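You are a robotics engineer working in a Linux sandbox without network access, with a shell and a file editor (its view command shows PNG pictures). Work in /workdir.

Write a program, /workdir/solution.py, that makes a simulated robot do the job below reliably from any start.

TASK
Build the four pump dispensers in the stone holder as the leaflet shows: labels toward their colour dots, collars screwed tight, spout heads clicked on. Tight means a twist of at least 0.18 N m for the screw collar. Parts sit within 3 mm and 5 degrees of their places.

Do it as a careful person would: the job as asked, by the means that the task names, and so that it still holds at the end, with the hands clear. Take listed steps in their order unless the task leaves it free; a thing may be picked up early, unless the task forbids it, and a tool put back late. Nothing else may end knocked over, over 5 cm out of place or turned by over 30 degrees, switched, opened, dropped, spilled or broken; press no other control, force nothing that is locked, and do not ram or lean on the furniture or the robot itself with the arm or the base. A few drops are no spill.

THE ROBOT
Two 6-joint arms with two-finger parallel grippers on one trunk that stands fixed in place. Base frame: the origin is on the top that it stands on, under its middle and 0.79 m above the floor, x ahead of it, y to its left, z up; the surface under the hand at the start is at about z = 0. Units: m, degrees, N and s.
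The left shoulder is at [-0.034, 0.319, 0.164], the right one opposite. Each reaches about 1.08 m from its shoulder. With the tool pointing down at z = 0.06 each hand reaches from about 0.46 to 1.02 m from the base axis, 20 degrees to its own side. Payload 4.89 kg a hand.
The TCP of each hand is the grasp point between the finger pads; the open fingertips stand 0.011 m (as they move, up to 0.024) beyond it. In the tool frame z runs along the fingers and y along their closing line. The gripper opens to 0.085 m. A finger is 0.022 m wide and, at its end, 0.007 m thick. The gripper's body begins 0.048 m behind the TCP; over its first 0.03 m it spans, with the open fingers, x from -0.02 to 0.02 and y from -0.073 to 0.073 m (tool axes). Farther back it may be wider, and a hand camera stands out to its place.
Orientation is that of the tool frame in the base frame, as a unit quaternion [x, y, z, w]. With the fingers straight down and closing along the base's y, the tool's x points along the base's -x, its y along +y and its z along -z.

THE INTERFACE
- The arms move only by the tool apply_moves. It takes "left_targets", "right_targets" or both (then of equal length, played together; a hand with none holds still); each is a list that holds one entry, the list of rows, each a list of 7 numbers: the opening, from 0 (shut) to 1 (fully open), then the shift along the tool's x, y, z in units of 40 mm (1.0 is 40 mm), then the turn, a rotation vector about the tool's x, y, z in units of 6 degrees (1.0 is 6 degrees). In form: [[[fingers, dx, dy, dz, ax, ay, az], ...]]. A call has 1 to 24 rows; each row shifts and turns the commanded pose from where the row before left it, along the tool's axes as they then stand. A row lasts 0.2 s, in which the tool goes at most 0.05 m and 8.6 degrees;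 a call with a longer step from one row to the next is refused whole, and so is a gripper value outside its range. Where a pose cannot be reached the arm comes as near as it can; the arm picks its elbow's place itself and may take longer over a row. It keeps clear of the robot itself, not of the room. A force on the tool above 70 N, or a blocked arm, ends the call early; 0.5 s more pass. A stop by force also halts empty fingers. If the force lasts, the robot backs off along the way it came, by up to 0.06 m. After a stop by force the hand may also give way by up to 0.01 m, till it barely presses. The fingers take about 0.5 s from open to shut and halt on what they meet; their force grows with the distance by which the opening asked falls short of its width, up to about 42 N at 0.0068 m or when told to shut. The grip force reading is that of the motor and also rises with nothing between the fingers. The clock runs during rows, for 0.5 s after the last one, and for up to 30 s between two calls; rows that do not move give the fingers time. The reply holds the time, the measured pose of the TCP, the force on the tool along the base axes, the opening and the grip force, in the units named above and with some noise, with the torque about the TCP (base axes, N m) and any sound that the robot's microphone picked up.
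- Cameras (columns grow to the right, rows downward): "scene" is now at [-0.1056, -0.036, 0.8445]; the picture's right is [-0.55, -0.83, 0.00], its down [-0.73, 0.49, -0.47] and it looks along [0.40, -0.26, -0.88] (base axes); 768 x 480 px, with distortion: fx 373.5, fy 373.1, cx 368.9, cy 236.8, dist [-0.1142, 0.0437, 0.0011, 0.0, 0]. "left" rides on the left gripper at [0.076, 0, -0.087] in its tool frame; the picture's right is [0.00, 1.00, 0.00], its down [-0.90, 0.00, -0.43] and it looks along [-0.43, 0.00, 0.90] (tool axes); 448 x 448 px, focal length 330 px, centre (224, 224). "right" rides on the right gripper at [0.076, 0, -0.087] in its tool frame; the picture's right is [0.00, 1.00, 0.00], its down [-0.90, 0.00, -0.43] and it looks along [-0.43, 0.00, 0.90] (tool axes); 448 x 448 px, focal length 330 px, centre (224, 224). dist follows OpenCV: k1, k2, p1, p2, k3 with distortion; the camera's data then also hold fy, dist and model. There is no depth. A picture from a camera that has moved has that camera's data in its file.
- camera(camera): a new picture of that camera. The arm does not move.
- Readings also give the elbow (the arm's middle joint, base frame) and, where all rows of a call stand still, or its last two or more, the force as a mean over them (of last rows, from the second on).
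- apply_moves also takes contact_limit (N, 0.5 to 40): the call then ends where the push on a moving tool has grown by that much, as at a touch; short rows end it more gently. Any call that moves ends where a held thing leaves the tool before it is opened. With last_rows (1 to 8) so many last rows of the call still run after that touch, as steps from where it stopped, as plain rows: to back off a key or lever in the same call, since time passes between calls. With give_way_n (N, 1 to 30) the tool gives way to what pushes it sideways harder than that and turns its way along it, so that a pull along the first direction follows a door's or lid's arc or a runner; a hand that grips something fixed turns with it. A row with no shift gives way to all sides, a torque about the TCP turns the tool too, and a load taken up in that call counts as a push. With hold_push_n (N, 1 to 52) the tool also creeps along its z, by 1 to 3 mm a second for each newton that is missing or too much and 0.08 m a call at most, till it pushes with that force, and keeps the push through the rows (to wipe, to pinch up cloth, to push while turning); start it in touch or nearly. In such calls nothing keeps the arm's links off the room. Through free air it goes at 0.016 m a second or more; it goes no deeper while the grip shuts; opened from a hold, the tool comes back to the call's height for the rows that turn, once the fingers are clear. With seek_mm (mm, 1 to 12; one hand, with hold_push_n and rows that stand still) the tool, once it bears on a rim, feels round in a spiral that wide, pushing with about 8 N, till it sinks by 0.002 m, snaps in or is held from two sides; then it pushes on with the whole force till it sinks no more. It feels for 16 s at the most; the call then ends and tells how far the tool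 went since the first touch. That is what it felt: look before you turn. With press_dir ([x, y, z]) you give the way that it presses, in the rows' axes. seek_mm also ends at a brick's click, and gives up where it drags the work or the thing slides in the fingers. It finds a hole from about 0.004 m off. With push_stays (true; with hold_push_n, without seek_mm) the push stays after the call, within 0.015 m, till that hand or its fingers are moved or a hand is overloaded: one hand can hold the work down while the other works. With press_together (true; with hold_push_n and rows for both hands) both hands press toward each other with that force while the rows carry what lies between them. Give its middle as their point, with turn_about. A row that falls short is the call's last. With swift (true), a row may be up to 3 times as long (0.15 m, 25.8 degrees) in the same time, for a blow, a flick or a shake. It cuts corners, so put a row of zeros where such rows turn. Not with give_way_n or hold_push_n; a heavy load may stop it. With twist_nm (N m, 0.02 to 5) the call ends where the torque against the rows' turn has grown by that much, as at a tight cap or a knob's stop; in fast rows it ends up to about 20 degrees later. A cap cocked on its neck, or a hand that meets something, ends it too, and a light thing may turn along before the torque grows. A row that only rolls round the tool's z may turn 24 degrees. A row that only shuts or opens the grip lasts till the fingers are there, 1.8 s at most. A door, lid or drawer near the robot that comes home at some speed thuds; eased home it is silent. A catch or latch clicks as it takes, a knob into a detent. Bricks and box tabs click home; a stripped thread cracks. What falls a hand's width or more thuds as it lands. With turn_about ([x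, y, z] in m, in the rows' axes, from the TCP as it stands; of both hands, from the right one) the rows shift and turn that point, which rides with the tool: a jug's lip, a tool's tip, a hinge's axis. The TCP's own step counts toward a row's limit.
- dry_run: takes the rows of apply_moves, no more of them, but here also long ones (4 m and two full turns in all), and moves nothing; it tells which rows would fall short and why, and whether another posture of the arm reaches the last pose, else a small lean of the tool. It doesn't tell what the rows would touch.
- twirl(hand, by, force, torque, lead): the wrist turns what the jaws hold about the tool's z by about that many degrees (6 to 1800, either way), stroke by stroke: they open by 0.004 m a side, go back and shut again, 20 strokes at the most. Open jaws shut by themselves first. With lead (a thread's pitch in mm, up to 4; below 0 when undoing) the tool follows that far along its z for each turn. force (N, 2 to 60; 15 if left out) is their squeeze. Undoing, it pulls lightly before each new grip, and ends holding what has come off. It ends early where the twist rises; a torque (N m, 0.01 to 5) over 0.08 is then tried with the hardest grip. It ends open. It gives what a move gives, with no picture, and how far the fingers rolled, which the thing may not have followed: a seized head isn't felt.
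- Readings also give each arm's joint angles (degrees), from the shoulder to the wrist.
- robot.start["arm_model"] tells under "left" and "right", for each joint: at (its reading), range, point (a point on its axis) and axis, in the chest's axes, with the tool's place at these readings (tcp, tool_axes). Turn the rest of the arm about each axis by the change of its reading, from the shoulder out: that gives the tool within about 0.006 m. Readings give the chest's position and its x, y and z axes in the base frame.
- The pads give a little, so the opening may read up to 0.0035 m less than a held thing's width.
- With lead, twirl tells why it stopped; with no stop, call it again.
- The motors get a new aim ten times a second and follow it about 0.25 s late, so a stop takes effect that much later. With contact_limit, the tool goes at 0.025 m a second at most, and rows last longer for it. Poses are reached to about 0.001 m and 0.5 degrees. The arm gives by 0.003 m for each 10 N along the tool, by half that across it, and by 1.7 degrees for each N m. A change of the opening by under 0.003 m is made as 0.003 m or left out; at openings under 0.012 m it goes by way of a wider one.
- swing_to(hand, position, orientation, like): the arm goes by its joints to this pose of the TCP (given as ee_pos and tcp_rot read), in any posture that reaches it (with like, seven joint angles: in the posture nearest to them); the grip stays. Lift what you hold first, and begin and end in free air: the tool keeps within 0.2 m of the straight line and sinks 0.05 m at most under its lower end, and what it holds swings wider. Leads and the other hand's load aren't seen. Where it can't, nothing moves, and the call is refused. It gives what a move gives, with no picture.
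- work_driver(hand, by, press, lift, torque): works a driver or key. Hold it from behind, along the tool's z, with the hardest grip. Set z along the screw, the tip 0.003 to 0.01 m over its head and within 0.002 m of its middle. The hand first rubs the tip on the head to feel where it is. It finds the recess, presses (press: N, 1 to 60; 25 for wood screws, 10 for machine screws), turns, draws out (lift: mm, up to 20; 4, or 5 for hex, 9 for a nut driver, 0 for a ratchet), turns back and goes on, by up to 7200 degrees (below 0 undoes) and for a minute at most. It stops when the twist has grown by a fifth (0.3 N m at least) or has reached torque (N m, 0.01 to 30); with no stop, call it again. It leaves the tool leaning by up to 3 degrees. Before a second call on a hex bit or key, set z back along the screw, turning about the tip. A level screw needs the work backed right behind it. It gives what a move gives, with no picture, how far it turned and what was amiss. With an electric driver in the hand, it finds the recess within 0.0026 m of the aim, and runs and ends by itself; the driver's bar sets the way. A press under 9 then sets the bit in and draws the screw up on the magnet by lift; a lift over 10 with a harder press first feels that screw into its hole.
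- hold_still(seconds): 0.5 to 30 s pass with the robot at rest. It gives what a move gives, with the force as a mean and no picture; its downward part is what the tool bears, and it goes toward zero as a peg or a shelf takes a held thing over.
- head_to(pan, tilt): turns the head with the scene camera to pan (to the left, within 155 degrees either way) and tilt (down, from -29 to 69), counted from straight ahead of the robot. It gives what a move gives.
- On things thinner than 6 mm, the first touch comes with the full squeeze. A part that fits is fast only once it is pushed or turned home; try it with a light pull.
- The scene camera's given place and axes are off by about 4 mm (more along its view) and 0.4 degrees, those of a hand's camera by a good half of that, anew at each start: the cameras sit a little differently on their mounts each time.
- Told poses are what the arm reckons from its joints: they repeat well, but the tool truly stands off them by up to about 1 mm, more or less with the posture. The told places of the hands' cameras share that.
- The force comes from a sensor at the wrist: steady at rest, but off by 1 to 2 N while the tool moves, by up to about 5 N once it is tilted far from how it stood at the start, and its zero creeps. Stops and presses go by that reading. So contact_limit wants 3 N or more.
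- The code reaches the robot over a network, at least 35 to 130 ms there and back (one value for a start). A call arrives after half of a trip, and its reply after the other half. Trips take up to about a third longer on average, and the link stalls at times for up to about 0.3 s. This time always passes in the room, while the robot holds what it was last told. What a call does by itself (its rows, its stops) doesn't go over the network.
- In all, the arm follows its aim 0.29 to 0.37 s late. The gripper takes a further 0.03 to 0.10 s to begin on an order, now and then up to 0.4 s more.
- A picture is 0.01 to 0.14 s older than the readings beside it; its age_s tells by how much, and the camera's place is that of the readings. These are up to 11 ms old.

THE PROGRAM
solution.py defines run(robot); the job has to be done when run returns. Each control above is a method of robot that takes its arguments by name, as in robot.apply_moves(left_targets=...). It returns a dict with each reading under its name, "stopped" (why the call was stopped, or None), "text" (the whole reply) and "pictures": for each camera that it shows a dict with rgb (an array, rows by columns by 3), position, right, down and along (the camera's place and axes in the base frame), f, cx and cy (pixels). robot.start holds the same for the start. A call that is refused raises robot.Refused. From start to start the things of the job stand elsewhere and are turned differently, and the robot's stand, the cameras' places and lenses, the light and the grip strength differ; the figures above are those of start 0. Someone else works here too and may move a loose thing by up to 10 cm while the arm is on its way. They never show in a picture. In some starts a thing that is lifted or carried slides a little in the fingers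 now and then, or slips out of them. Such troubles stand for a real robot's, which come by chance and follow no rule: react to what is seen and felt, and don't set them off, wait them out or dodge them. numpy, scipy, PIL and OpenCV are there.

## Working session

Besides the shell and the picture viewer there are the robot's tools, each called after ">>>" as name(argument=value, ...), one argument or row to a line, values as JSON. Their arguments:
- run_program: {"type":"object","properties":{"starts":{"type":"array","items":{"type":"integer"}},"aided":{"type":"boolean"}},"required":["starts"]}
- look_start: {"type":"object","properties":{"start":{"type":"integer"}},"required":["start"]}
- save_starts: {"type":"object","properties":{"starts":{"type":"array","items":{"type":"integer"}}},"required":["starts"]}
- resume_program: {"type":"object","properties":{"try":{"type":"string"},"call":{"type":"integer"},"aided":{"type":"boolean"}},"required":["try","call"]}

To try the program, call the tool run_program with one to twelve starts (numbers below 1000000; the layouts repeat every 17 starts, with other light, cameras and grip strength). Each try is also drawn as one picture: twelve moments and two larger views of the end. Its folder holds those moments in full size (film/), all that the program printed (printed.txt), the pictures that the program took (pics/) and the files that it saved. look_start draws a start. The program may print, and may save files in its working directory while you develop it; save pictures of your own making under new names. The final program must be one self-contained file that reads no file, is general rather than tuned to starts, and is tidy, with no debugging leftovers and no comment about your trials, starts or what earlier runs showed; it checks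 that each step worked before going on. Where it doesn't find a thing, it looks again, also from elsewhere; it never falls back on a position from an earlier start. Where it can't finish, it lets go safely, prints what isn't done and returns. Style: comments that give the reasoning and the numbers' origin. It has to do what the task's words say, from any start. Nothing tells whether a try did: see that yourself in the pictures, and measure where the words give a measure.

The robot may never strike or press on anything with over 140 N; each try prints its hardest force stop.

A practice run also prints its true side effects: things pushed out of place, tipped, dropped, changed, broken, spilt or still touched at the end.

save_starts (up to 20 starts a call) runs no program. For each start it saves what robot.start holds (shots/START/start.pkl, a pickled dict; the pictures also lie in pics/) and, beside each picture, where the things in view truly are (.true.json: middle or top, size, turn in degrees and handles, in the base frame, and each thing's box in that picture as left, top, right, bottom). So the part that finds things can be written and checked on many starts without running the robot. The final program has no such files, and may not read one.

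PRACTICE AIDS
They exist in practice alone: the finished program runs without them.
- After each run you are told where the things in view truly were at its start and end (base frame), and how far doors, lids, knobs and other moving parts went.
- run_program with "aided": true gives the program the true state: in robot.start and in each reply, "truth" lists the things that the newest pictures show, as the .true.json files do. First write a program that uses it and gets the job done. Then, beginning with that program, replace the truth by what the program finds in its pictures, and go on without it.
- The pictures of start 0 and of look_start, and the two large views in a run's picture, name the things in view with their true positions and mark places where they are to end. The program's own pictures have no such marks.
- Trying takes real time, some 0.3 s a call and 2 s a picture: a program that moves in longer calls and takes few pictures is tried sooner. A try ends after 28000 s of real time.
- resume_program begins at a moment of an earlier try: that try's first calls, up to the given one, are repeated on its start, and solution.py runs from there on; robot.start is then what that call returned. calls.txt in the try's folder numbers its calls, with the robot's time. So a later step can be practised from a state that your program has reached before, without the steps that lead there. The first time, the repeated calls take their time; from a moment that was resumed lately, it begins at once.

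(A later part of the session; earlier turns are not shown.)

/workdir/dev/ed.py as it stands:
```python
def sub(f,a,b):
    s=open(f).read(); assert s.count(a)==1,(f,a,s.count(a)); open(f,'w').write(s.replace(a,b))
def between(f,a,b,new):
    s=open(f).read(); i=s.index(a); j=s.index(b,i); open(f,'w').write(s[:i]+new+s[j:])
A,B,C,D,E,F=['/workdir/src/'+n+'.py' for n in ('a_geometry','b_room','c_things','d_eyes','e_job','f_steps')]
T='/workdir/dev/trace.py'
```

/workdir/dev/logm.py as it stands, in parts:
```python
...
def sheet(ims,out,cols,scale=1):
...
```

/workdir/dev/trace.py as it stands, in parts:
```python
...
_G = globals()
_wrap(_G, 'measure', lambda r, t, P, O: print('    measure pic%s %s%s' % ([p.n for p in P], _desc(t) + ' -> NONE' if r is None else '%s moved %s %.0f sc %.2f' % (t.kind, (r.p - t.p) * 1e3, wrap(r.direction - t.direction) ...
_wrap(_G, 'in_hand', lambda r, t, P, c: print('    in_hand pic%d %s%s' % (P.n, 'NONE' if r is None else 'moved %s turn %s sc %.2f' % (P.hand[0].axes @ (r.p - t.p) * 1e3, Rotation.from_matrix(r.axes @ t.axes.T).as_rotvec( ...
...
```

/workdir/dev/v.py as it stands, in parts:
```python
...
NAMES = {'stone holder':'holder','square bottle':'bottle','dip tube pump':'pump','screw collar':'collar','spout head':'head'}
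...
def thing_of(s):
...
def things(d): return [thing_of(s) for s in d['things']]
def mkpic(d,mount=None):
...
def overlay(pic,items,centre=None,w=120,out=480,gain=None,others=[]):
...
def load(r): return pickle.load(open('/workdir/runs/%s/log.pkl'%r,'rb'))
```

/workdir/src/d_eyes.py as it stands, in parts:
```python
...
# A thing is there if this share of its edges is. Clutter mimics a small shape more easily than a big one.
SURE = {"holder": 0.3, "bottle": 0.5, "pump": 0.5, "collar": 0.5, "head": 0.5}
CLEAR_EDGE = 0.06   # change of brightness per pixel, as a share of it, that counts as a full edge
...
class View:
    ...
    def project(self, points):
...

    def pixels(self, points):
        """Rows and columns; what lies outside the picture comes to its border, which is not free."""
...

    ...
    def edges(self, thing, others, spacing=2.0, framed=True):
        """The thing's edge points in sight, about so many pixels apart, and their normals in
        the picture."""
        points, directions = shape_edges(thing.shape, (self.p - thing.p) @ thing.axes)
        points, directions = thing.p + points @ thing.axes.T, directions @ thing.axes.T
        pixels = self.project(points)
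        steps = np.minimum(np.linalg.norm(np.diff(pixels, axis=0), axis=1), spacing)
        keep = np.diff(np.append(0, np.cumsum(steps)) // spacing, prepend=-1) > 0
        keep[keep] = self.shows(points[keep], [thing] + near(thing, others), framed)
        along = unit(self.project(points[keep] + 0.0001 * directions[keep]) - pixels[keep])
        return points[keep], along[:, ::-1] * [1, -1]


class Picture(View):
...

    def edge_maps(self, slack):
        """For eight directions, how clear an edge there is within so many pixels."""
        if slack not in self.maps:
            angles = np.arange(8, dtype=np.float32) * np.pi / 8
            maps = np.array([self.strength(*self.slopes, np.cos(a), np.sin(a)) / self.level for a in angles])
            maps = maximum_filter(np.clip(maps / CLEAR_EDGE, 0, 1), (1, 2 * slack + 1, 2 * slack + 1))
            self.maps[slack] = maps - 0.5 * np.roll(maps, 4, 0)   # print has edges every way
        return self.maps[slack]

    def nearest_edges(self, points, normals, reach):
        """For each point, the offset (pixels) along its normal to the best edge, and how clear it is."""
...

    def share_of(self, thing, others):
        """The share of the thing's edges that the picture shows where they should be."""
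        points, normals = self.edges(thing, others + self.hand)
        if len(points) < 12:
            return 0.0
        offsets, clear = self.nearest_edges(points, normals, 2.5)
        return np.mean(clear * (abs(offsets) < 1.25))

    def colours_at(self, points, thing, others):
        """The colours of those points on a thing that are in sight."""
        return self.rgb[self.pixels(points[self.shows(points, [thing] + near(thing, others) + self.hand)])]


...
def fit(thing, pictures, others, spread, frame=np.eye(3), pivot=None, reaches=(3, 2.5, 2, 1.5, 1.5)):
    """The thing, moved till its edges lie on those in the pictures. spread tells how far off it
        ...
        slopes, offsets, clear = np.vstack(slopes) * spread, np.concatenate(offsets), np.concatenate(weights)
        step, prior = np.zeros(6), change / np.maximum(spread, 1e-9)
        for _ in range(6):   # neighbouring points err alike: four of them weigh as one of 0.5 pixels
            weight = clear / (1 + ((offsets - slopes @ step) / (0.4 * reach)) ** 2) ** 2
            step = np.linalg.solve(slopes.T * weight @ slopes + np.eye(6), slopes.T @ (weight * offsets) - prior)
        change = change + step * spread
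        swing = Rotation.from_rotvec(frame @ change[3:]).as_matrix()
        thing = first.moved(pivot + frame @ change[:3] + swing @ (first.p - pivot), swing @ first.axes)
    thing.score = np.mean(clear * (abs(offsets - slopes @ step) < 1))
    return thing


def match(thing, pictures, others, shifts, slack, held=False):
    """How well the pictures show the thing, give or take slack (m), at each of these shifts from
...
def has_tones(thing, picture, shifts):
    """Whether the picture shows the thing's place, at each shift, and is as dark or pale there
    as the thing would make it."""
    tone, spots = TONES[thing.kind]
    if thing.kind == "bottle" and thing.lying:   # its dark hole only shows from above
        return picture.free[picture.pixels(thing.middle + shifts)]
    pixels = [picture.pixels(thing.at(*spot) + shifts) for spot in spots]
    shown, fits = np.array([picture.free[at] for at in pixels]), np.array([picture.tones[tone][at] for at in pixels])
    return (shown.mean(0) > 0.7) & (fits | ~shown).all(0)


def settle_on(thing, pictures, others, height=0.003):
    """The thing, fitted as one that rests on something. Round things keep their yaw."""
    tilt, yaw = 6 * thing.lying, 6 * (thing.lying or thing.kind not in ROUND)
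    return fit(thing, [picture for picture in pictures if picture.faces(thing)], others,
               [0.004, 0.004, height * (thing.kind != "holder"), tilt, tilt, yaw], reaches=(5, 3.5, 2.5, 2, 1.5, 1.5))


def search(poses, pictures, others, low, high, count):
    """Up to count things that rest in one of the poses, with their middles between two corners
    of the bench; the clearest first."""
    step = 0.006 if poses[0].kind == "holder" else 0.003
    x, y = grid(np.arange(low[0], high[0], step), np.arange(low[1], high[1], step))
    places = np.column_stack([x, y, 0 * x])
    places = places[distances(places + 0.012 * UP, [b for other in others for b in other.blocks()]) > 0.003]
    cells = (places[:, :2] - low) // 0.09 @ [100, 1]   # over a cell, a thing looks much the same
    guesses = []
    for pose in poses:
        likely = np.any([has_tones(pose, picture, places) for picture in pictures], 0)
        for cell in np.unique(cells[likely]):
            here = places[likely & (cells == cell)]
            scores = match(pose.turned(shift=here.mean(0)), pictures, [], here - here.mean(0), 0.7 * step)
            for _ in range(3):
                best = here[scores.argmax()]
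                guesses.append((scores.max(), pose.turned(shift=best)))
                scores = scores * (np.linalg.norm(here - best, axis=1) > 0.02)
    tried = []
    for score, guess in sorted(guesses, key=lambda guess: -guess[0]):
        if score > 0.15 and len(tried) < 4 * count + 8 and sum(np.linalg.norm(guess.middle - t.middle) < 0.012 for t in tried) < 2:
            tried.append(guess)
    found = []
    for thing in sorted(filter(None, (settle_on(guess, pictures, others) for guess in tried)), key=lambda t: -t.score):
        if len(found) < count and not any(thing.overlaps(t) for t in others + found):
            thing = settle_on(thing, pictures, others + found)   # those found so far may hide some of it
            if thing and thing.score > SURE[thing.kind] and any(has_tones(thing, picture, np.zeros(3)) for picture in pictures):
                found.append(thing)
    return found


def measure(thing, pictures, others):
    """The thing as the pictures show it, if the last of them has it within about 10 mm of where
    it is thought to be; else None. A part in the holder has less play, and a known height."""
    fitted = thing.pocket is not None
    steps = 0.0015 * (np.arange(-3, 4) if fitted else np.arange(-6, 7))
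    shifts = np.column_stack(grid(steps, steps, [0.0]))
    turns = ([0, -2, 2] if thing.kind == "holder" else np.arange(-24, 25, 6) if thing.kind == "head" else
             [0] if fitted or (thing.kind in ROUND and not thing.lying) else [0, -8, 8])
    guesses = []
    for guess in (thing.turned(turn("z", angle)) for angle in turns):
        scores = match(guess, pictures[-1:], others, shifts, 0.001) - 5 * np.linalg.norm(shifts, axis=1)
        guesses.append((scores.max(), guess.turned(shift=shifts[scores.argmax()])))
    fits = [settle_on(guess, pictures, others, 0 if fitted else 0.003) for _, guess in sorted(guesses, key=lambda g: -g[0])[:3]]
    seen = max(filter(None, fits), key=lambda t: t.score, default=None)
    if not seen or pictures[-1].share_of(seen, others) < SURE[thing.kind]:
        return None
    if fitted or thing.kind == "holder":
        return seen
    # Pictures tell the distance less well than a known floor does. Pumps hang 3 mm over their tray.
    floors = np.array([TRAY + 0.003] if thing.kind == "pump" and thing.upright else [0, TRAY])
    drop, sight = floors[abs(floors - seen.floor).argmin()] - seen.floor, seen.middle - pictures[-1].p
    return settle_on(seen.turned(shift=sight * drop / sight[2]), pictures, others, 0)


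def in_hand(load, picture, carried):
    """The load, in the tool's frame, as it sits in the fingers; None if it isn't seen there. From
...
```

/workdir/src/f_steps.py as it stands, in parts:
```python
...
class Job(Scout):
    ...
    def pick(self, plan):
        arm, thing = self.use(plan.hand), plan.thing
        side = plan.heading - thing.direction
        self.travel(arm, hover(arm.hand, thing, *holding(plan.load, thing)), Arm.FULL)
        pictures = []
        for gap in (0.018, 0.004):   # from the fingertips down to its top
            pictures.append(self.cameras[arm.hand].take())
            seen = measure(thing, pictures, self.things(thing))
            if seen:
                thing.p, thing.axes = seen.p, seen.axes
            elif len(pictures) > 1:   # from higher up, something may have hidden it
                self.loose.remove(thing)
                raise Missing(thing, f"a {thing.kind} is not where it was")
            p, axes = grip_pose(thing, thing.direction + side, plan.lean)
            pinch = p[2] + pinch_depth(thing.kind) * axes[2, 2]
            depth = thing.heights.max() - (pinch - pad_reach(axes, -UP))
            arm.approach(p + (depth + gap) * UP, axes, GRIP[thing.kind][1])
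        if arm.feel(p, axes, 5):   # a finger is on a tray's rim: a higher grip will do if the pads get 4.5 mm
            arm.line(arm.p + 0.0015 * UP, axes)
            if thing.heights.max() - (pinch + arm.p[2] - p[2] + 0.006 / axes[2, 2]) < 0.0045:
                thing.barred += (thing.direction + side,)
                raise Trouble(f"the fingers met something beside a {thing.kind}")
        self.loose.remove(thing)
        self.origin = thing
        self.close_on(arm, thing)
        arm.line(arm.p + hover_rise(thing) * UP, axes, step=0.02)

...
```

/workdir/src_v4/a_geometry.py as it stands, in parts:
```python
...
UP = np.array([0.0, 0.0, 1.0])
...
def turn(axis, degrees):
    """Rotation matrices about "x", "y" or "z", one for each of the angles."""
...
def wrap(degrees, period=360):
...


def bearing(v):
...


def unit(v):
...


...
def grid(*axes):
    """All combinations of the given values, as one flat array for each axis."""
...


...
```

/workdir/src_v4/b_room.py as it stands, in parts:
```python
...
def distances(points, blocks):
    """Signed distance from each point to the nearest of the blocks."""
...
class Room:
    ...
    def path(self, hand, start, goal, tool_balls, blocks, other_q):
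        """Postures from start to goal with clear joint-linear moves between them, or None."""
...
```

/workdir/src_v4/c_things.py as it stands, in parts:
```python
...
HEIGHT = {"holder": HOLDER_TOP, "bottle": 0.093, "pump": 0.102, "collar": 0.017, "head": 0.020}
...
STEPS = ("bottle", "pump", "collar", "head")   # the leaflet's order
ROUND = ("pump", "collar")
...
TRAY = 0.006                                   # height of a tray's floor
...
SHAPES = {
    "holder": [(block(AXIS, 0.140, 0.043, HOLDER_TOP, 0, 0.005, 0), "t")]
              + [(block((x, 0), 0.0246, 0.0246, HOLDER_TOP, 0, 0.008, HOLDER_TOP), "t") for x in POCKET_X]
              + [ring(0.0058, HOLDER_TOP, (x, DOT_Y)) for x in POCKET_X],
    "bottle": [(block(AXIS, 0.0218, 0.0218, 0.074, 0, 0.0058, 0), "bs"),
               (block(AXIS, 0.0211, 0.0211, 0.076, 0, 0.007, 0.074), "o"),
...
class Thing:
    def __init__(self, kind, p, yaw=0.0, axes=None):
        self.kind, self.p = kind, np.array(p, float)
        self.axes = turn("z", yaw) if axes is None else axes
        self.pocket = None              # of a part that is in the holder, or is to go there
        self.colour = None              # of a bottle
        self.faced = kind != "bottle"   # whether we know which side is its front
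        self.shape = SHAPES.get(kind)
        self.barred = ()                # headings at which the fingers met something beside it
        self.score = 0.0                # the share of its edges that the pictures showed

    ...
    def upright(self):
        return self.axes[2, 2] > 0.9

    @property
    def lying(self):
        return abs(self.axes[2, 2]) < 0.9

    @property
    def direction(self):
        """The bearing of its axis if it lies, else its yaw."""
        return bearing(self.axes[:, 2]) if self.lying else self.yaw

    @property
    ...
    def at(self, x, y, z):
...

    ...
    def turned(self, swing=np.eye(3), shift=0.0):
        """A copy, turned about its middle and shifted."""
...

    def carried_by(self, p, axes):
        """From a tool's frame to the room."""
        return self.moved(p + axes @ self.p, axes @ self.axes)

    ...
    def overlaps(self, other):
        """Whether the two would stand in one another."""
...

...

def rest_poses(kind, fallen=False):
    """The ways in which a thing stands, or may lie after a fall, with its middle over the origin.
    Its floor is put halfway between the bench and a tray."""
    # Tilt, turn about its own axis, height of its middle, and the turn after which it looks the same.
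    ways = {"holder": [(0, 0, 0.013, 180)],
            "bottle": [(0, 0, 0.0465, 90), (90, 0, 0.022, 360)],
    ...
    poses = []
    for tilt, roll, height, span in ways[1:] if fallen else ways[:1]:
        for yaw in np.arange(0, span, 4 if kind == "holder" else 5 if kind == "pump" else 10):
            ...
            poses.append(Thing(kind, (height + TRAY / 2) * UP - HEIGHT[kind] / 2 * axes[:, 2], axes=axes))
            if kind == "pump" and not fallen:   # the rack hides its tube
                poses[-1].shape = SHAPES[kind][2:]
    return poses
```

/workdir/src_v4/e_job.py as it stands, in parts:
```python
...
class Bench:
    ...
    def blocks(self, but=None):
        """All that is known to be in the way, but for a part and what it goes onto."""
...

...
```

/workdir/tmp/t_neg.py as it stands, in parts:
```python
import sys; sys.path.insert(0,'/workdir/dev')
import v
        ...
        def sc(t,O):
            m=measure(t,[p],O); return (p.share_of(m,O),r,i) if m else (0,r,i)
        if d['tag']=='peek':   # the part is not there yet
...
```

View /workdir/tmp/m.png

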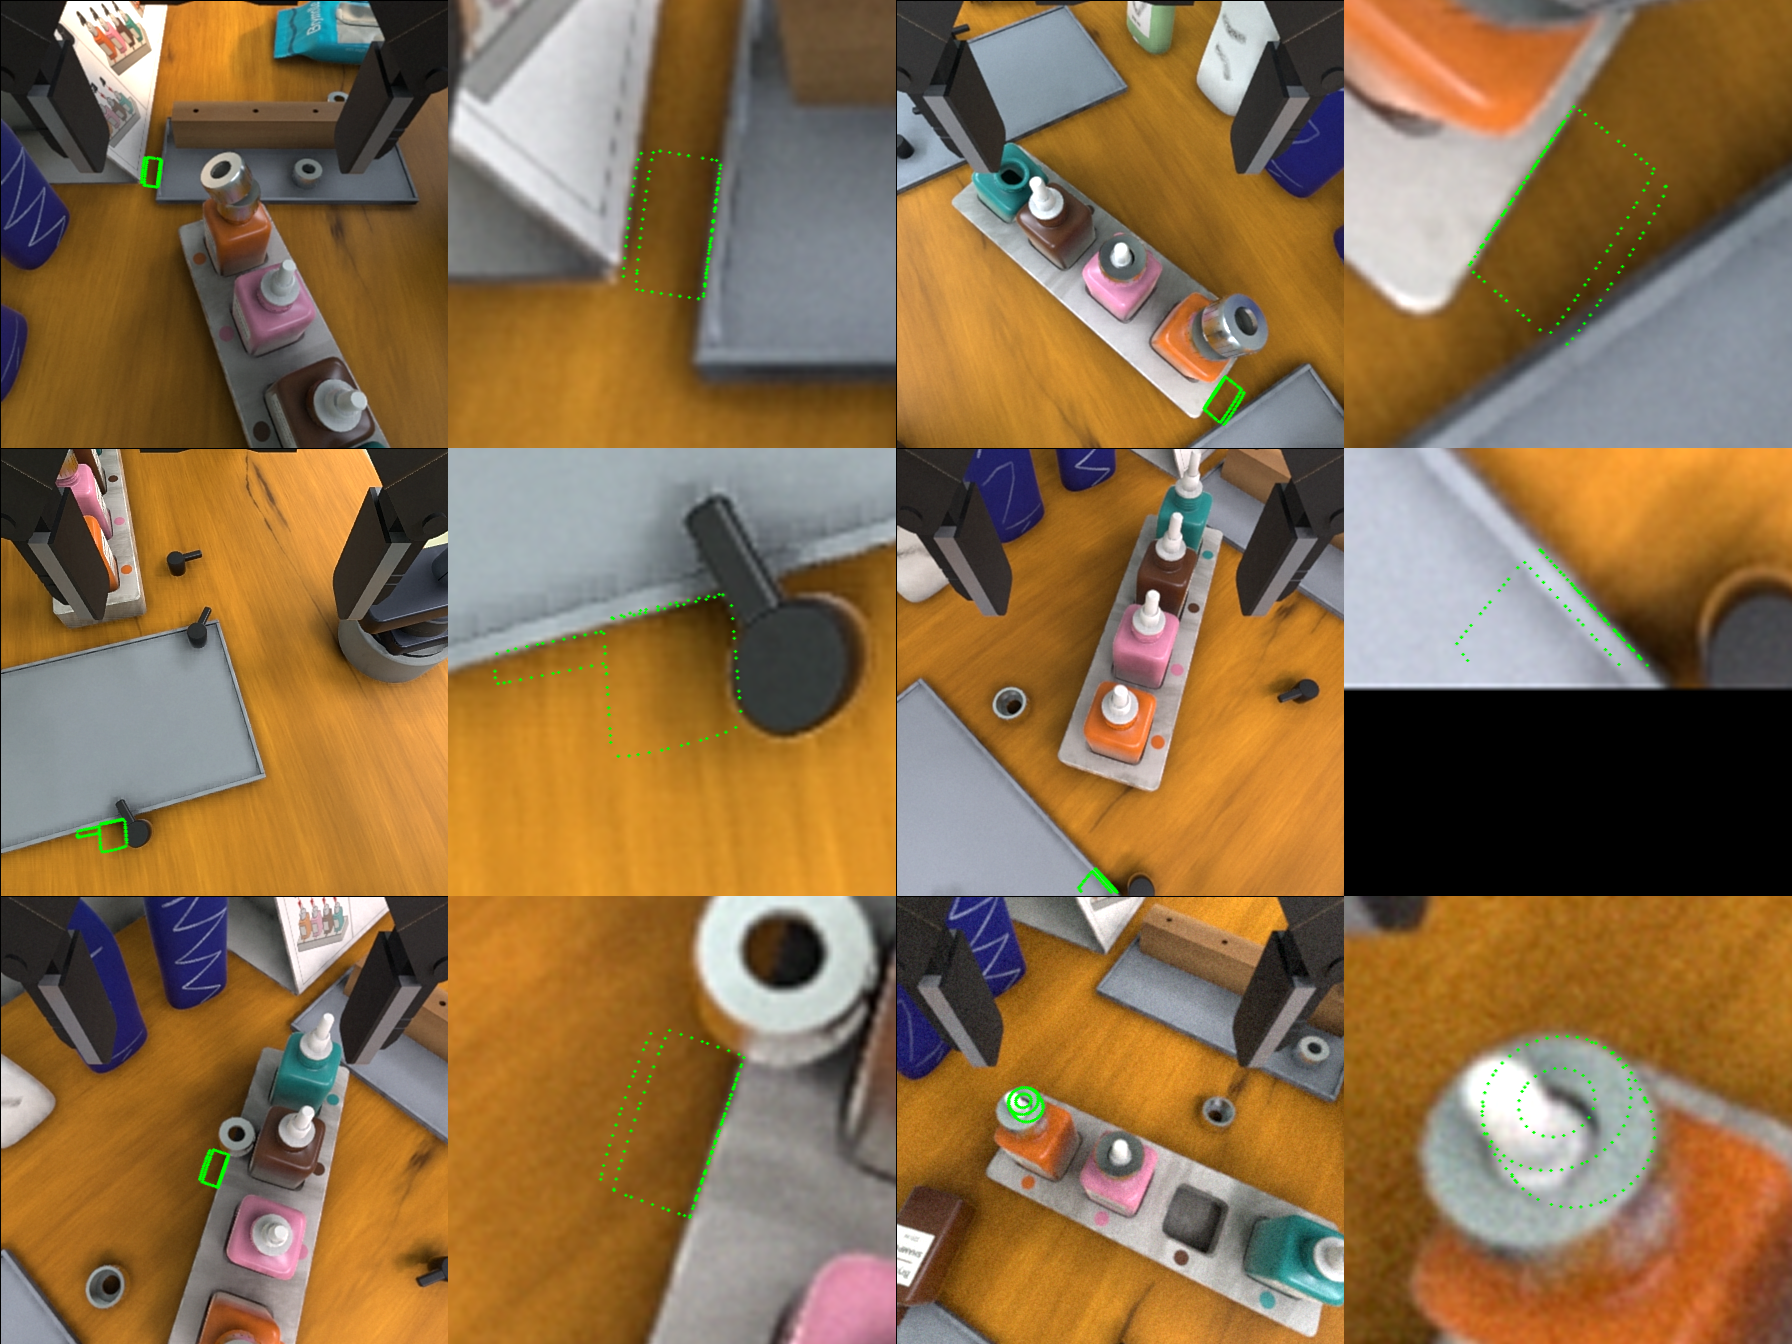

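```bash
cd /workdir; export OMP_NUM_THREADS=1 OPENBLAS_NUM_THREADS=1; python3 - <<'E'
import sys; sys.path.insert(0,'/workdir/dev')
from ed import *
sub(D,'''        along = unit(self.project(points[keep] + 0.0001''','''        # Rims that are seen edge-on fall onto one line, which is to count once.
        keep = np.flatnonzero(keep)[np.unique(pixels[keep] // spacing @ [1, 10000], return_index=True)[1]]
        along = unit(self.project(points[keep] + 0.0001''')
between(D,'    def share_of(self, thing, others):','    def colours_at','''    def share_of(self, thing, others):
        """The share of the thing's edges that the picture shows where they should be, and how many
        points that rests on. Their worst direction counts half: a straight line fits anything."""
        points, normals = self.edges(thing, others + self.hand)
        if len(points) < 12:
            return 0.0, 0
        offsets, clear = self.nearest_edges(points, normals, 2.5)
        found = clear * (abs(offsets) < 1.25)
        across = np.cos(np.radians(bearing(normals)[:, None] - np.arange(0, 180, 15))) ** 4
        return np.sqrt(found.mean() * (found @ across / (across.sum(0) + 0.5)).min()), len(points)

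''')
sub(D,'''    thing.score = np.mean(clear * (abs(offsets - slopes @ step) < 1))
''','''    shares, counts = np.array([picture.share_of(thing, others) for picture in pictures]).T
    thing.score = shares @ counts / max(counts.sum(), 1)
''')
sub(D,'pictures[-1].share_of(seen, others) < SURE','pictures[-1].share_of(seen, others)[0] < SURE')
sub(T,'P[-1].share_of(r, O))','P[-1].share_of(r, O)[0])')
E
sed -i 's/(p.share_of(m,O),r,i)/(float(p.share_of(m,O)[0]),r,i)/' tmp/t_neg.py
cat > tmp/t_pos.py <<'E'
import sys; sys.path.insert(0,'/workdir/dev')
import v
from v import *
for k in SURE: SURE[k]=-1
res={}
def note(k,s): res.setdefault(k,[]).append(s)
def err(m,d):
    c=m.at(0,-0.010*(m.kind=='head'),HEIGHT[m.kind]/2); T=[x for x in d['truth'] if NAMES.get(x['name'])==m.kind and np.linalg.norm(x['centre']-c)<0.012]
    return (np.linalg.norm((T[0]['centre']-c)[:2])*1e3, 0 if m.kind in ROUND else abs(wrap(m.yaw-T[0]['yaw'],90))) if T else None
for r in sys.argv[1:]:
    L=load(r)
    for i,d in enumerate(L[:-1]):
        if d['tag'] not in('peek','pick','sight','close_on','place'): continue
        p=mkpic(d); T=things(d)
        near_=lambda c: min(c,key=lambda t:np.linalg.norm((t.p-d['tcp'])[:2]))
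        def sc(name,t):
            O=[o for o in T if o is not t]; m=measure(t,[p],O)
            e=m and err(m,d)
            if e: note(name,(float(p.share_of(m,O)[0]),r,i,e))
        if d['tag']=='pick': t=near_([t for t in T if t.pocket is None and t.kind in STEPS]); sc('loose '+t.kind,t)
        if d['tag'] in('peek','sight'):
            k=d['load']['kind'] if d['load'] else STEPS[max(STEPS.index(t.kind) for t in T if t.pocket is not None)]
            if d['tag']=='peek': k={'bottle':'holder','pump':'bottle'}.get(k,'pump')
            sc(d['tag']+' '+k,near_([t for t in T if t.kind==k and (t.pocket is not None or k=='holder')]))
        if d['load']:
            m=in_hand(thing_of(d['load']),p,d['tag']!='close_on')
            e=m and err(m.carried_by(*p.tool),d)
            note('hand '+d['load']['kind'],(float(m.score) if m else 0,r,i,e or (0,0)))
for k in sorted(res):
    e=np.array([x[3] for x in res[k]])
    print('%-13s'%k,len(res[k]),'med %.2f'%np.median([x[0] for x in res[k]]),'err %.2f max %.1f yaw max %.1f'%(e[:,0].mean(),e[:,0].max(),e[:,1].max()),[(round(s,2),r[9:],i) for s,r,i,_ in sorted(res[k])[:4]])
E
(python3 tmp/t_neg.py 024_start7 024_start14 024_start5 024_start9 024_start16 > tmp/neg.txt &  python3 tmp/t_pos.py 024_start7 024_start14 024_start5 024_start9 024_start16 025_start8; wait; cat tmp/neg.txt)
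```

```text
hand bottle   51 med 0.76 err 0.70 max 1.9 yaw max 1.3 [(0.54, '8', 19), (0.63, '5', 19), (0.64, '14', 23), (0.66, '8', 14)]
hand collar   48 med 0.84 err 0.56 max 1.4 yaw max 0.0 [(0.66, '5', 65), (0.67, '16', 60), (0.68, '14', 66), (0.75, '16', 61)]
hand head     66 med 0.76 err 0.61 max 1.8 yaw max 1.1 [(0.61, '9', 92), (0.64, '8', 90), (0.65, '9', 93), (0.65, '9', 86)]
hand pump     48 med 0.69 err 0.64 max 1.8 yaw max 0.0 [(0.49, '16', 40), (0.57, '14', 61), (0.58, '14', 57), (0.59, '16', 30)]
loose bottle  54 med 0.79 err 0.65 max 3.6 yaw max 4.9 [(0.49, '8', 18), (0.64, '8', 23), (0.64, '8', 17), (0.64, '7', 27)]
loose collar  50 med 0.82 err 0.66 max 2.4 yaw max 0.0 [(0.71, '8', 52), (0.72, '5', 57), (0.73, '5', 52), (0.73, '16', 59)]
loose head    43 med 0.81 err 0.58 max 1.5 yaw max 1.0 [(0.64, '8', 89), (0.68, '8', 83), (0.7, '16', 75), (0.7, '5', 67)]
loose pump    48 med 0.79 err 0.54 max 1.3 yaw max 0.0 [(0.68, '7', 45), (0.69, '5', 42), (0.71, '8', 37), (0.71, '5', 32)]
peek bottle   24 med 0.72 err 1.55 max 8.0 yaw max 3.8 [(0.16, '9', 53), (0.37, '14', 52), (0.48, '14', 62), (0.55, '14', 57)]
peek holder   24 med 0.76 err 0.59 max 1.2 yaw max 0.6 [(0.55, '14', 42), (0.56, '16', 26), (0.57, '8', 10), (0.58, '9', 33)]
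peek pump     44 med 0.76 err 1.05 max 6.7 yaw max 0.0 [(0.35, '8', 64), (0.36, '9', 68), (0.39, '16', 61), (0.5, '8', 91)]
sight bottle  24 med 0.83 err 0.67 max 1.5 yaw max 1.4 [(0.66, '8', 16), (0.71, '8', 21), (0.71, '9', 16), (0.71, '5', 16)]
sight collar  22 med 0.77 err 0.73 max 1.4 yaw max 0.0 [(0.65, '9', 69), (0.68, '5', 56), (0.7, '5', 66), (0.7, '16', 62)]
sight head    19 med 0.71 err 0.59 max 1.4 yaw max 1.1 [(0.6, '7', 97), (0.63, '9', 95), (0.63, '9', 89), (0.67, '14', 95)]
sight pump    24 med 0.83 err 0.89 max 1.8 yaw max 0.0 [(0.7, '16', 47), (0.73, '14', 58), (0.73, '8', 46), (0.74, '5', 46)]
absent fitted bottle 11 [(0.3, 'start5', 20), (0.29, 'start7', 38), (0.28, 'start16', 11), (0.27, 'start7', 24), (0.27, 'start14', 19)]
absent fitted collar 13 [(0.42, 'start7', 68), (0.4, 'start7', 73), (0.4, 'start5', 60), (0.39, 'start14', 72), (0.38, 'start5', 50)]
absent fitted head 20 [(0.4, 'start5', 91), (0.39, 'start5', 76), (0.39, 'start7', 104), (0.38, 'start16', 89), (0.38, 'start7', 95)]
absent fitted pump 10 [(0.74, 'start5', 30), (0.7, 'start9', 38), (0.7, 'start7', 43), (0.69, 'start5', 35), (0.65, 'start16', 36)]
absent loose bottle 42 [(0.32, 'start7', 16), (0.27, 'start14', 34), (0.26, 'start7', 21), (0.24, 'start5', 12), (0.22, 'start7', 26)]
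absent loose collar 40 [(0.43, 'start14', 69), (0.43, 'start5', 62), (0.42, 'start16', 63), (0.31, 'start5', 62), (0.28, 'start9', 70)]
absent loose head 43 [(0.42, 'start5', 67), (0.41, 'start5', 67), (0.28, 'start14', 96), (0.28, 'start5', 85), (0.24, 'start5', 73)]
```

```bash
cd /workdir; export OMP_NUM_THREADS=1 OPENBLAS_NUM_THREADS=1; python3 - <<'E'
import sys; sys.path.insert(0,'/workdir/dev')
from ed import *
# ---- things
sub(C,'''        self.barred = ()                # headings''','''        self.fallen = False             # unless it plainly stands on the bench, a tray or the rack
        self.barred = ()                # headings''')
sub(C,'return self.axes[2, 2] > 0.9\n','return self.axes[2, 2] > 0.97\n')
sub(C,'return abs(self.axes[2, 2]) < 0.9\n','return abs(self.axes[2, 2]) < 0.97\n')
sub(C,'''        """The bearing of its axis if it lies, else its yaw."""
        return bearing(self.axes[:, 2]) if self.lying else self.yaw
''','''        """Its yaw if it stands; else the bearing of its axis, or of a bottle's most upright side."""
        if self.lying and self.kind == "bottle":
            return bearing(self.axes[:, abs(self.axes[2, :2]).argmin()]) + 90
        return bearing(self.axes[:, 2]) if self.lying else self.yaw
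''')
sub(C,'''    def carried_by(self, p, axes):''','''    def levelled(self):
        """A copy, tipped onto the nearest face that it can rest on."""
        up = self.axes[2]
        sides = np.vstack([np.eye(3)[:2], -np.eye(3)[:2]]) if self.kind == "bottle" else [unit(up * [1, 1, 0]), -UP]
        faces = np.vstack([UP, sides])[self.kind == "pump":]
        return self.turned(Rotation.align_vectors(UP, self.axes @ faces[(faces @ up).argmax()])[0].as_matrix())

    def carried_by(self, p, axes):''')
between(C,'def rest_poses(kind, fallen=False):','    # Tilt, turn about its own axis','''def rest_poses(kind, fallen=False):
    """The ways in which a thing stands, or all those in which it may rest after a fall, with its
    middle over the origin. Its floor is put halfway between the bench and a tray."""
''')
sub(C,'ways[1:] if fallen else ways[:1]','ways if fallen else ways[:1]')
sub(C,'''            if kind == "pump" and not fallen:   # the rack hides its tube
                poses[-1].shape = SHAPES[kind][2:]
    return poses
''','''            poses[-1].fallen = fallen
            if kind == "pump" and tilt == 0:   # the rack hides its tube
                poses[-1].shape = SHAPES[kind][2:]
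    return poses


def any_poses(kind):
    """A part turned every way, with its middle at the origin; a long one in finer steps."""
    count, rolls = {"bottle": (160, (0, 30, 60)), "pump": (400, (0,)), "collar": (90, (0,)), "head": (50, range(0, 360, 30))}[kind]
    k, rolls = grid(np.arange(count), rolls)
    tilts = np.degrees(np.arccos(1 - 2 * k / (count - 1)))   # a spiral that covers the sphere evenly
    poses = [Thing(kind, -HEIGHT[kind] / 2 * axes[:, 2], axes=axes) for axes in turn("z", 137.5 * k) @ turn("x", tilts) @ turn("z", rolls)]
    for pose in poses:
        pose.fallen = True
    return [pose for pose in poses if kind != "bottle" or pose.axes[2, 2] > -0.6]
''')
# ---- eyes
sub(D,'SURE = {"holder": 0.3, "bottle": 0.5, "pump": 0.5, "collar": 0.5, "head": 0.5}','SURE = {"holder": 0.3, "bottle": 0.45, "pump": 0.48, "collar": 0.48, "head": 0.48}')
sub(D,'''    def edge_maps(self, slack):''','''    def without(self, things):
        """A copy in which the edges of these things are wiped out, so that they mislead no search."""
        keep = np.ones(self.rgb.shape[:2], np.float32)
        for thing in filter(self.faces, things):
            keep[self.pixels(self.edges(thing, things, 1.0)[0])] = 0
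        other = copy.copy(self)
        other.slopes, other.maps = [slope * minimum_filter(keep, 4)[..., None] for slope in self.slopes], {}
        return other

    def edge_maps(self, slack):''')
sub(D,'''    if thing.kind == "bottle" and thing.lying:   # its dark hole only shows from above''','''    if thing.kind in ("bottle", "collar") and thing.lying:   # its dark hole only shows from above''')
between(D,'def settle_on(','def measure(','''def settle_on(thing, pictures, others, height=0.003):
    """The thing, fitted as one that rests on something. Round things keep their yaw."""
    tilt, yaw = 8 * thing.fallen, 6 * (thing.fallen or thing.kind not in ROUND)
    return fit(thing, [picture for picture in pictures if picture.faces(thing)], others,
               [0.004, 0.004, height * (thing.kind != "holder"), tilt, tilt, yaw], reaches=(5, 3.5, 2.5, 2, 1.5, 1.5))


def lattice(low, high, step):
    """Points a step apart between two corners; on the bench if these have no height."""
    return np.column_stack(grid(*[np.arange(a, b, step) for a, b in zip(low, high)], *[[0.0]] * (3 - len(low))))


def search(poses, pictures, others, places, step, count):
    """Up to count things that have one of the poses, shifted to one of the places, which are a
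    step apart; the clearest first."""
    places = places[distances(places + np.mean([pose.middle for pose in poses], 0), [b for t in others for b in t.blocks()]) > 0.003]
    cells = (places - places.min(0, initial=1)) // [0.09, 0.09, 0.04] @ [10000, 100, 1]   # over a cell, a thing looks much the same
    guesses = []
    for pose in poses:
        likely = np.any([has_tones(pose, picture, places) for picture in pictures], 0)
        for cell in np.unique(cells[likely]):
            here = places[likely & (cells == cell)]
            scores = match(pose.turned(shift=here.mean(0)), pictures, [], here - here.mean(0), 0.7 * step)
            for _ in range(3):
                guesses.append((scores.max(), pose, here[scores.argmax()]))
                scores = scores * (np.linalg.norm(here - guesses[-1][2], axis=1) > 0.02)
    tried = []
    for score, pose, shift in sorted(guesses, key=lambda guess: -guess[0])[:1000]:
        guess = pose.turned(shift=shift)
        beside = [t for t in tried if np.linalg.norm(guess.middle - t.middle) < 0.012]
        if score > 0.15 and len(tried) < 4 * count + 8 + 12 * pose.fallen and len(beside) < 2 + 4 * pose.fallen:
            tried.append(guess)
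    found = []
    for thing in sorted(filter(None, (settle_on(guess, pictures, others) for guess in tried)), key=lambda t: -t.score):
        if len(found) < count and not any(thing.overlaps(t) for t in others + found):
            thing = settle_on(thing, pictures, others + found)   # those found so far may hide some of it
            if thing and thing.score > SURE[thing.kind] and any(has_tones(thing, picture, np.zeros(3)) for picture in pictures):
                found.append(thing)
    return found


''')
sub(D,'''    fits = [settle_on(guess, pictures, others, 0 if fitted else 0.003) for''','''    height = 0 if fitted else 0.001 if thing.fallen else 0.003
    fits = [settle_on(guess, pictures, others, height) for''')
sub(D,'if fitted or thing.kind == "holder":','if fitted or thing.fallen or thing.kind == "holder":')
sub(D,'if thing.kind == "pump" and thing.upright else [0, TRAY]','if thing.kind == "pump" else [0, TRAY]')
E
cat > tmp/t_find.py <<'E'
import sys; sys.path.insert(0,'/workdir/dev')
from v import *
def desc(t): return '%s tilt%.0f sc%.2f'%(np.rint(t.middle*1e3).astype(int).tolist(),np.degrees(np.arccos(np.clip(t.axes[2,2],-1,1))),t.score)
def perches(kind,others,place,step):
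    pts=lattice(np.append(place[:2]-0.15,0.015),np.append(place[:2]+0.15,0.14),step)
    d=distances(pts,[b for t in others for b in t.blocks()])
    return pts[d<{'bottle':0.04,'pump':0.03}.get(kind,0.017)]
def go(r,i,kind,perched,drop=[]):
    L=load(r); d=L[i]; P=mkpic(d); T=[t for t in things(d) if t.upright and not any(np.linalg.norm(t.p[:2]*1e3-x)<10 for x in drop)]
    tr=[(np.rint(np.array(x['centre'])*1e3).astype(int).tolist(),x['tilt']) for x in d['truth'] if NAMES.get(x['name'])==kind and not any(t.kind==kind and np.linalg.norm(t.middle-x['centre'])<0.013 for t in T)]
    t0=time.time(); Q=P.without(T); step=0.005 if kind=='bottle' else 0.003
    place=P.p-P.axes[:,2]*P.p[2]/P.axes[2,2]
    if perched: step=0.006 if kind=='bottle' else 0.004; F=search(any_poses(kind),[Q],T,perches(kind,T,place,step),step,3)
    else: F=search(rest_poses(kind,True),[Q],T,lattice([-0.1,-0.85],[0.53,0.55],step),step,3)
    print(r,i,kind,'%.0fs'%(time.time()-t0),'TRUE',tr,'\n     ',[desc(t) for t in F],flush=True)
    return overlay(P,[(t,c) for t,c in zip(F,((0,255,0),(0,0,255),(255,0,0)))],out=448)
cases={'a':[('025_start2',40,'bottle',0),('025_start2',65,'bottle',0),('025_start2',70,'bottle',0),('025_start2',95,'collar',0),('025_start2',120,'collar',0,[(298,-281),(427,-241)]),('025_start2',170,'head',0),('025_start4',118,'head',0),('025_start4',141,'head',0),('025_start4',190,'head',0),('025_start6',30,'pump',0),('025_start6',75,'head',0),('025_start8',51,'collar',0)],
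'b':[('025_start4',57,'bottle',1),('025_start4',82,'collar',1),('025_start4',87,'collar',1),('025_start8',60,'collar',1),('025_start2',100,'collar',1),('025_start2',170,'head',1),('025_start6',30,'pump',1)]}
sheet([go(*c) for c in cases[sys.argv[1]]],'tmp/m%s.png'%sys.argv[1],4)
E
(python3 tmp/t_find.py a > tmp/a.txt 2>&1 & timeout 560 python3 tmp/t_find.py b; wait; cat tmp/a.txt)
```

```text
Traceback (most recent call last):
  File "/workdir/tmp/t_find.py", line 19, in <module>
    sheet([go(*c) for c in cases[sys.argv[1]]],'tmp/m%s.png'%sys.argv[1],4)
           ~~^^^^
  File "/workdir/tmp/t_find.py", line 11, in go
    t0=time.time(); Q=P.without(T); step=0.005 if kind=='bottle' else 0.003
                      ~~~~~~~~~^^^
  File "/workdir/src/d_eyes.py", line 130, in without
    keep[self.pixels(self.edges(thing, things, 1.0)[0])] = 0
                     ~~~~~~~~~~^^^^^^^^^^^^^^^^^^^^
  File "/workdir/src/d_eyes.py", line 79, in edges
    points, directions = shape_edges(thing.shape, (self.p - thing.p) @ thing.axes)
                         ~~~~~~~~~~~^^^^^^^^^^^^^^^^^^^^^^^^^^^^^^^^^^^^^^^^^^^^^^
  File "/workdir/src/d_eyes.py", line 35, in shape_edges
    return np.vstack(points), np.vstack(directions)
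           ~~~~~~~~~^^^^^^^^
ValueError: need at least one array to concatenateTraceback (most recent call last):
  File "/workdir/tmp/t_find.py", line 19, in <module>
    sheet([go(*c) for c in cases[sys.argv[1]]],'tmp/m%s.png'%sys.argv[1],4)
           ~~^^^^
  File "/workdir/tmp/t_find.py", line 11, in go
    t0=time.time(); Q=P.without(T); step=0.005 if kind=='bottle' else 0.003
                      ~~~~~~~~~^^^
  File "/workdir/src/d_eyes.py", line 130, in without
    keep[self.pixels(self.edges(thing, things, 1.0)[0])] = 0
                     ~~~~~~~~~~^^^^^^^^^^^^^^^^^^^^
  File "/workdir/src/d_eyes.py", line 79, in edges
    points, directions = shape_edges(thing.shape, (self.p - thing.p) @ thing.axes)
                         ~~~~~~~~~~~^^^^^^^^^^^^^^^^^^^^^^^^^^^^^^^^^^^^^^^^^^^^^^
  File "/workdir/src/d_eyes.py", line 35, in shape_edges
    return np.vstack(points), np.vstack(directions)
           ~~~~~~~~~^^^^^^^^
    return _nx.concatenate(arrs, 0, dtype=dtype, casting=casting)
           ~~~~~~~~~~~~~~~^^^^^^^^^^^^^^^^^^^^^^^^^^^^^^^^^^^^^^^
ValueError: need at least one array to concatenate
```

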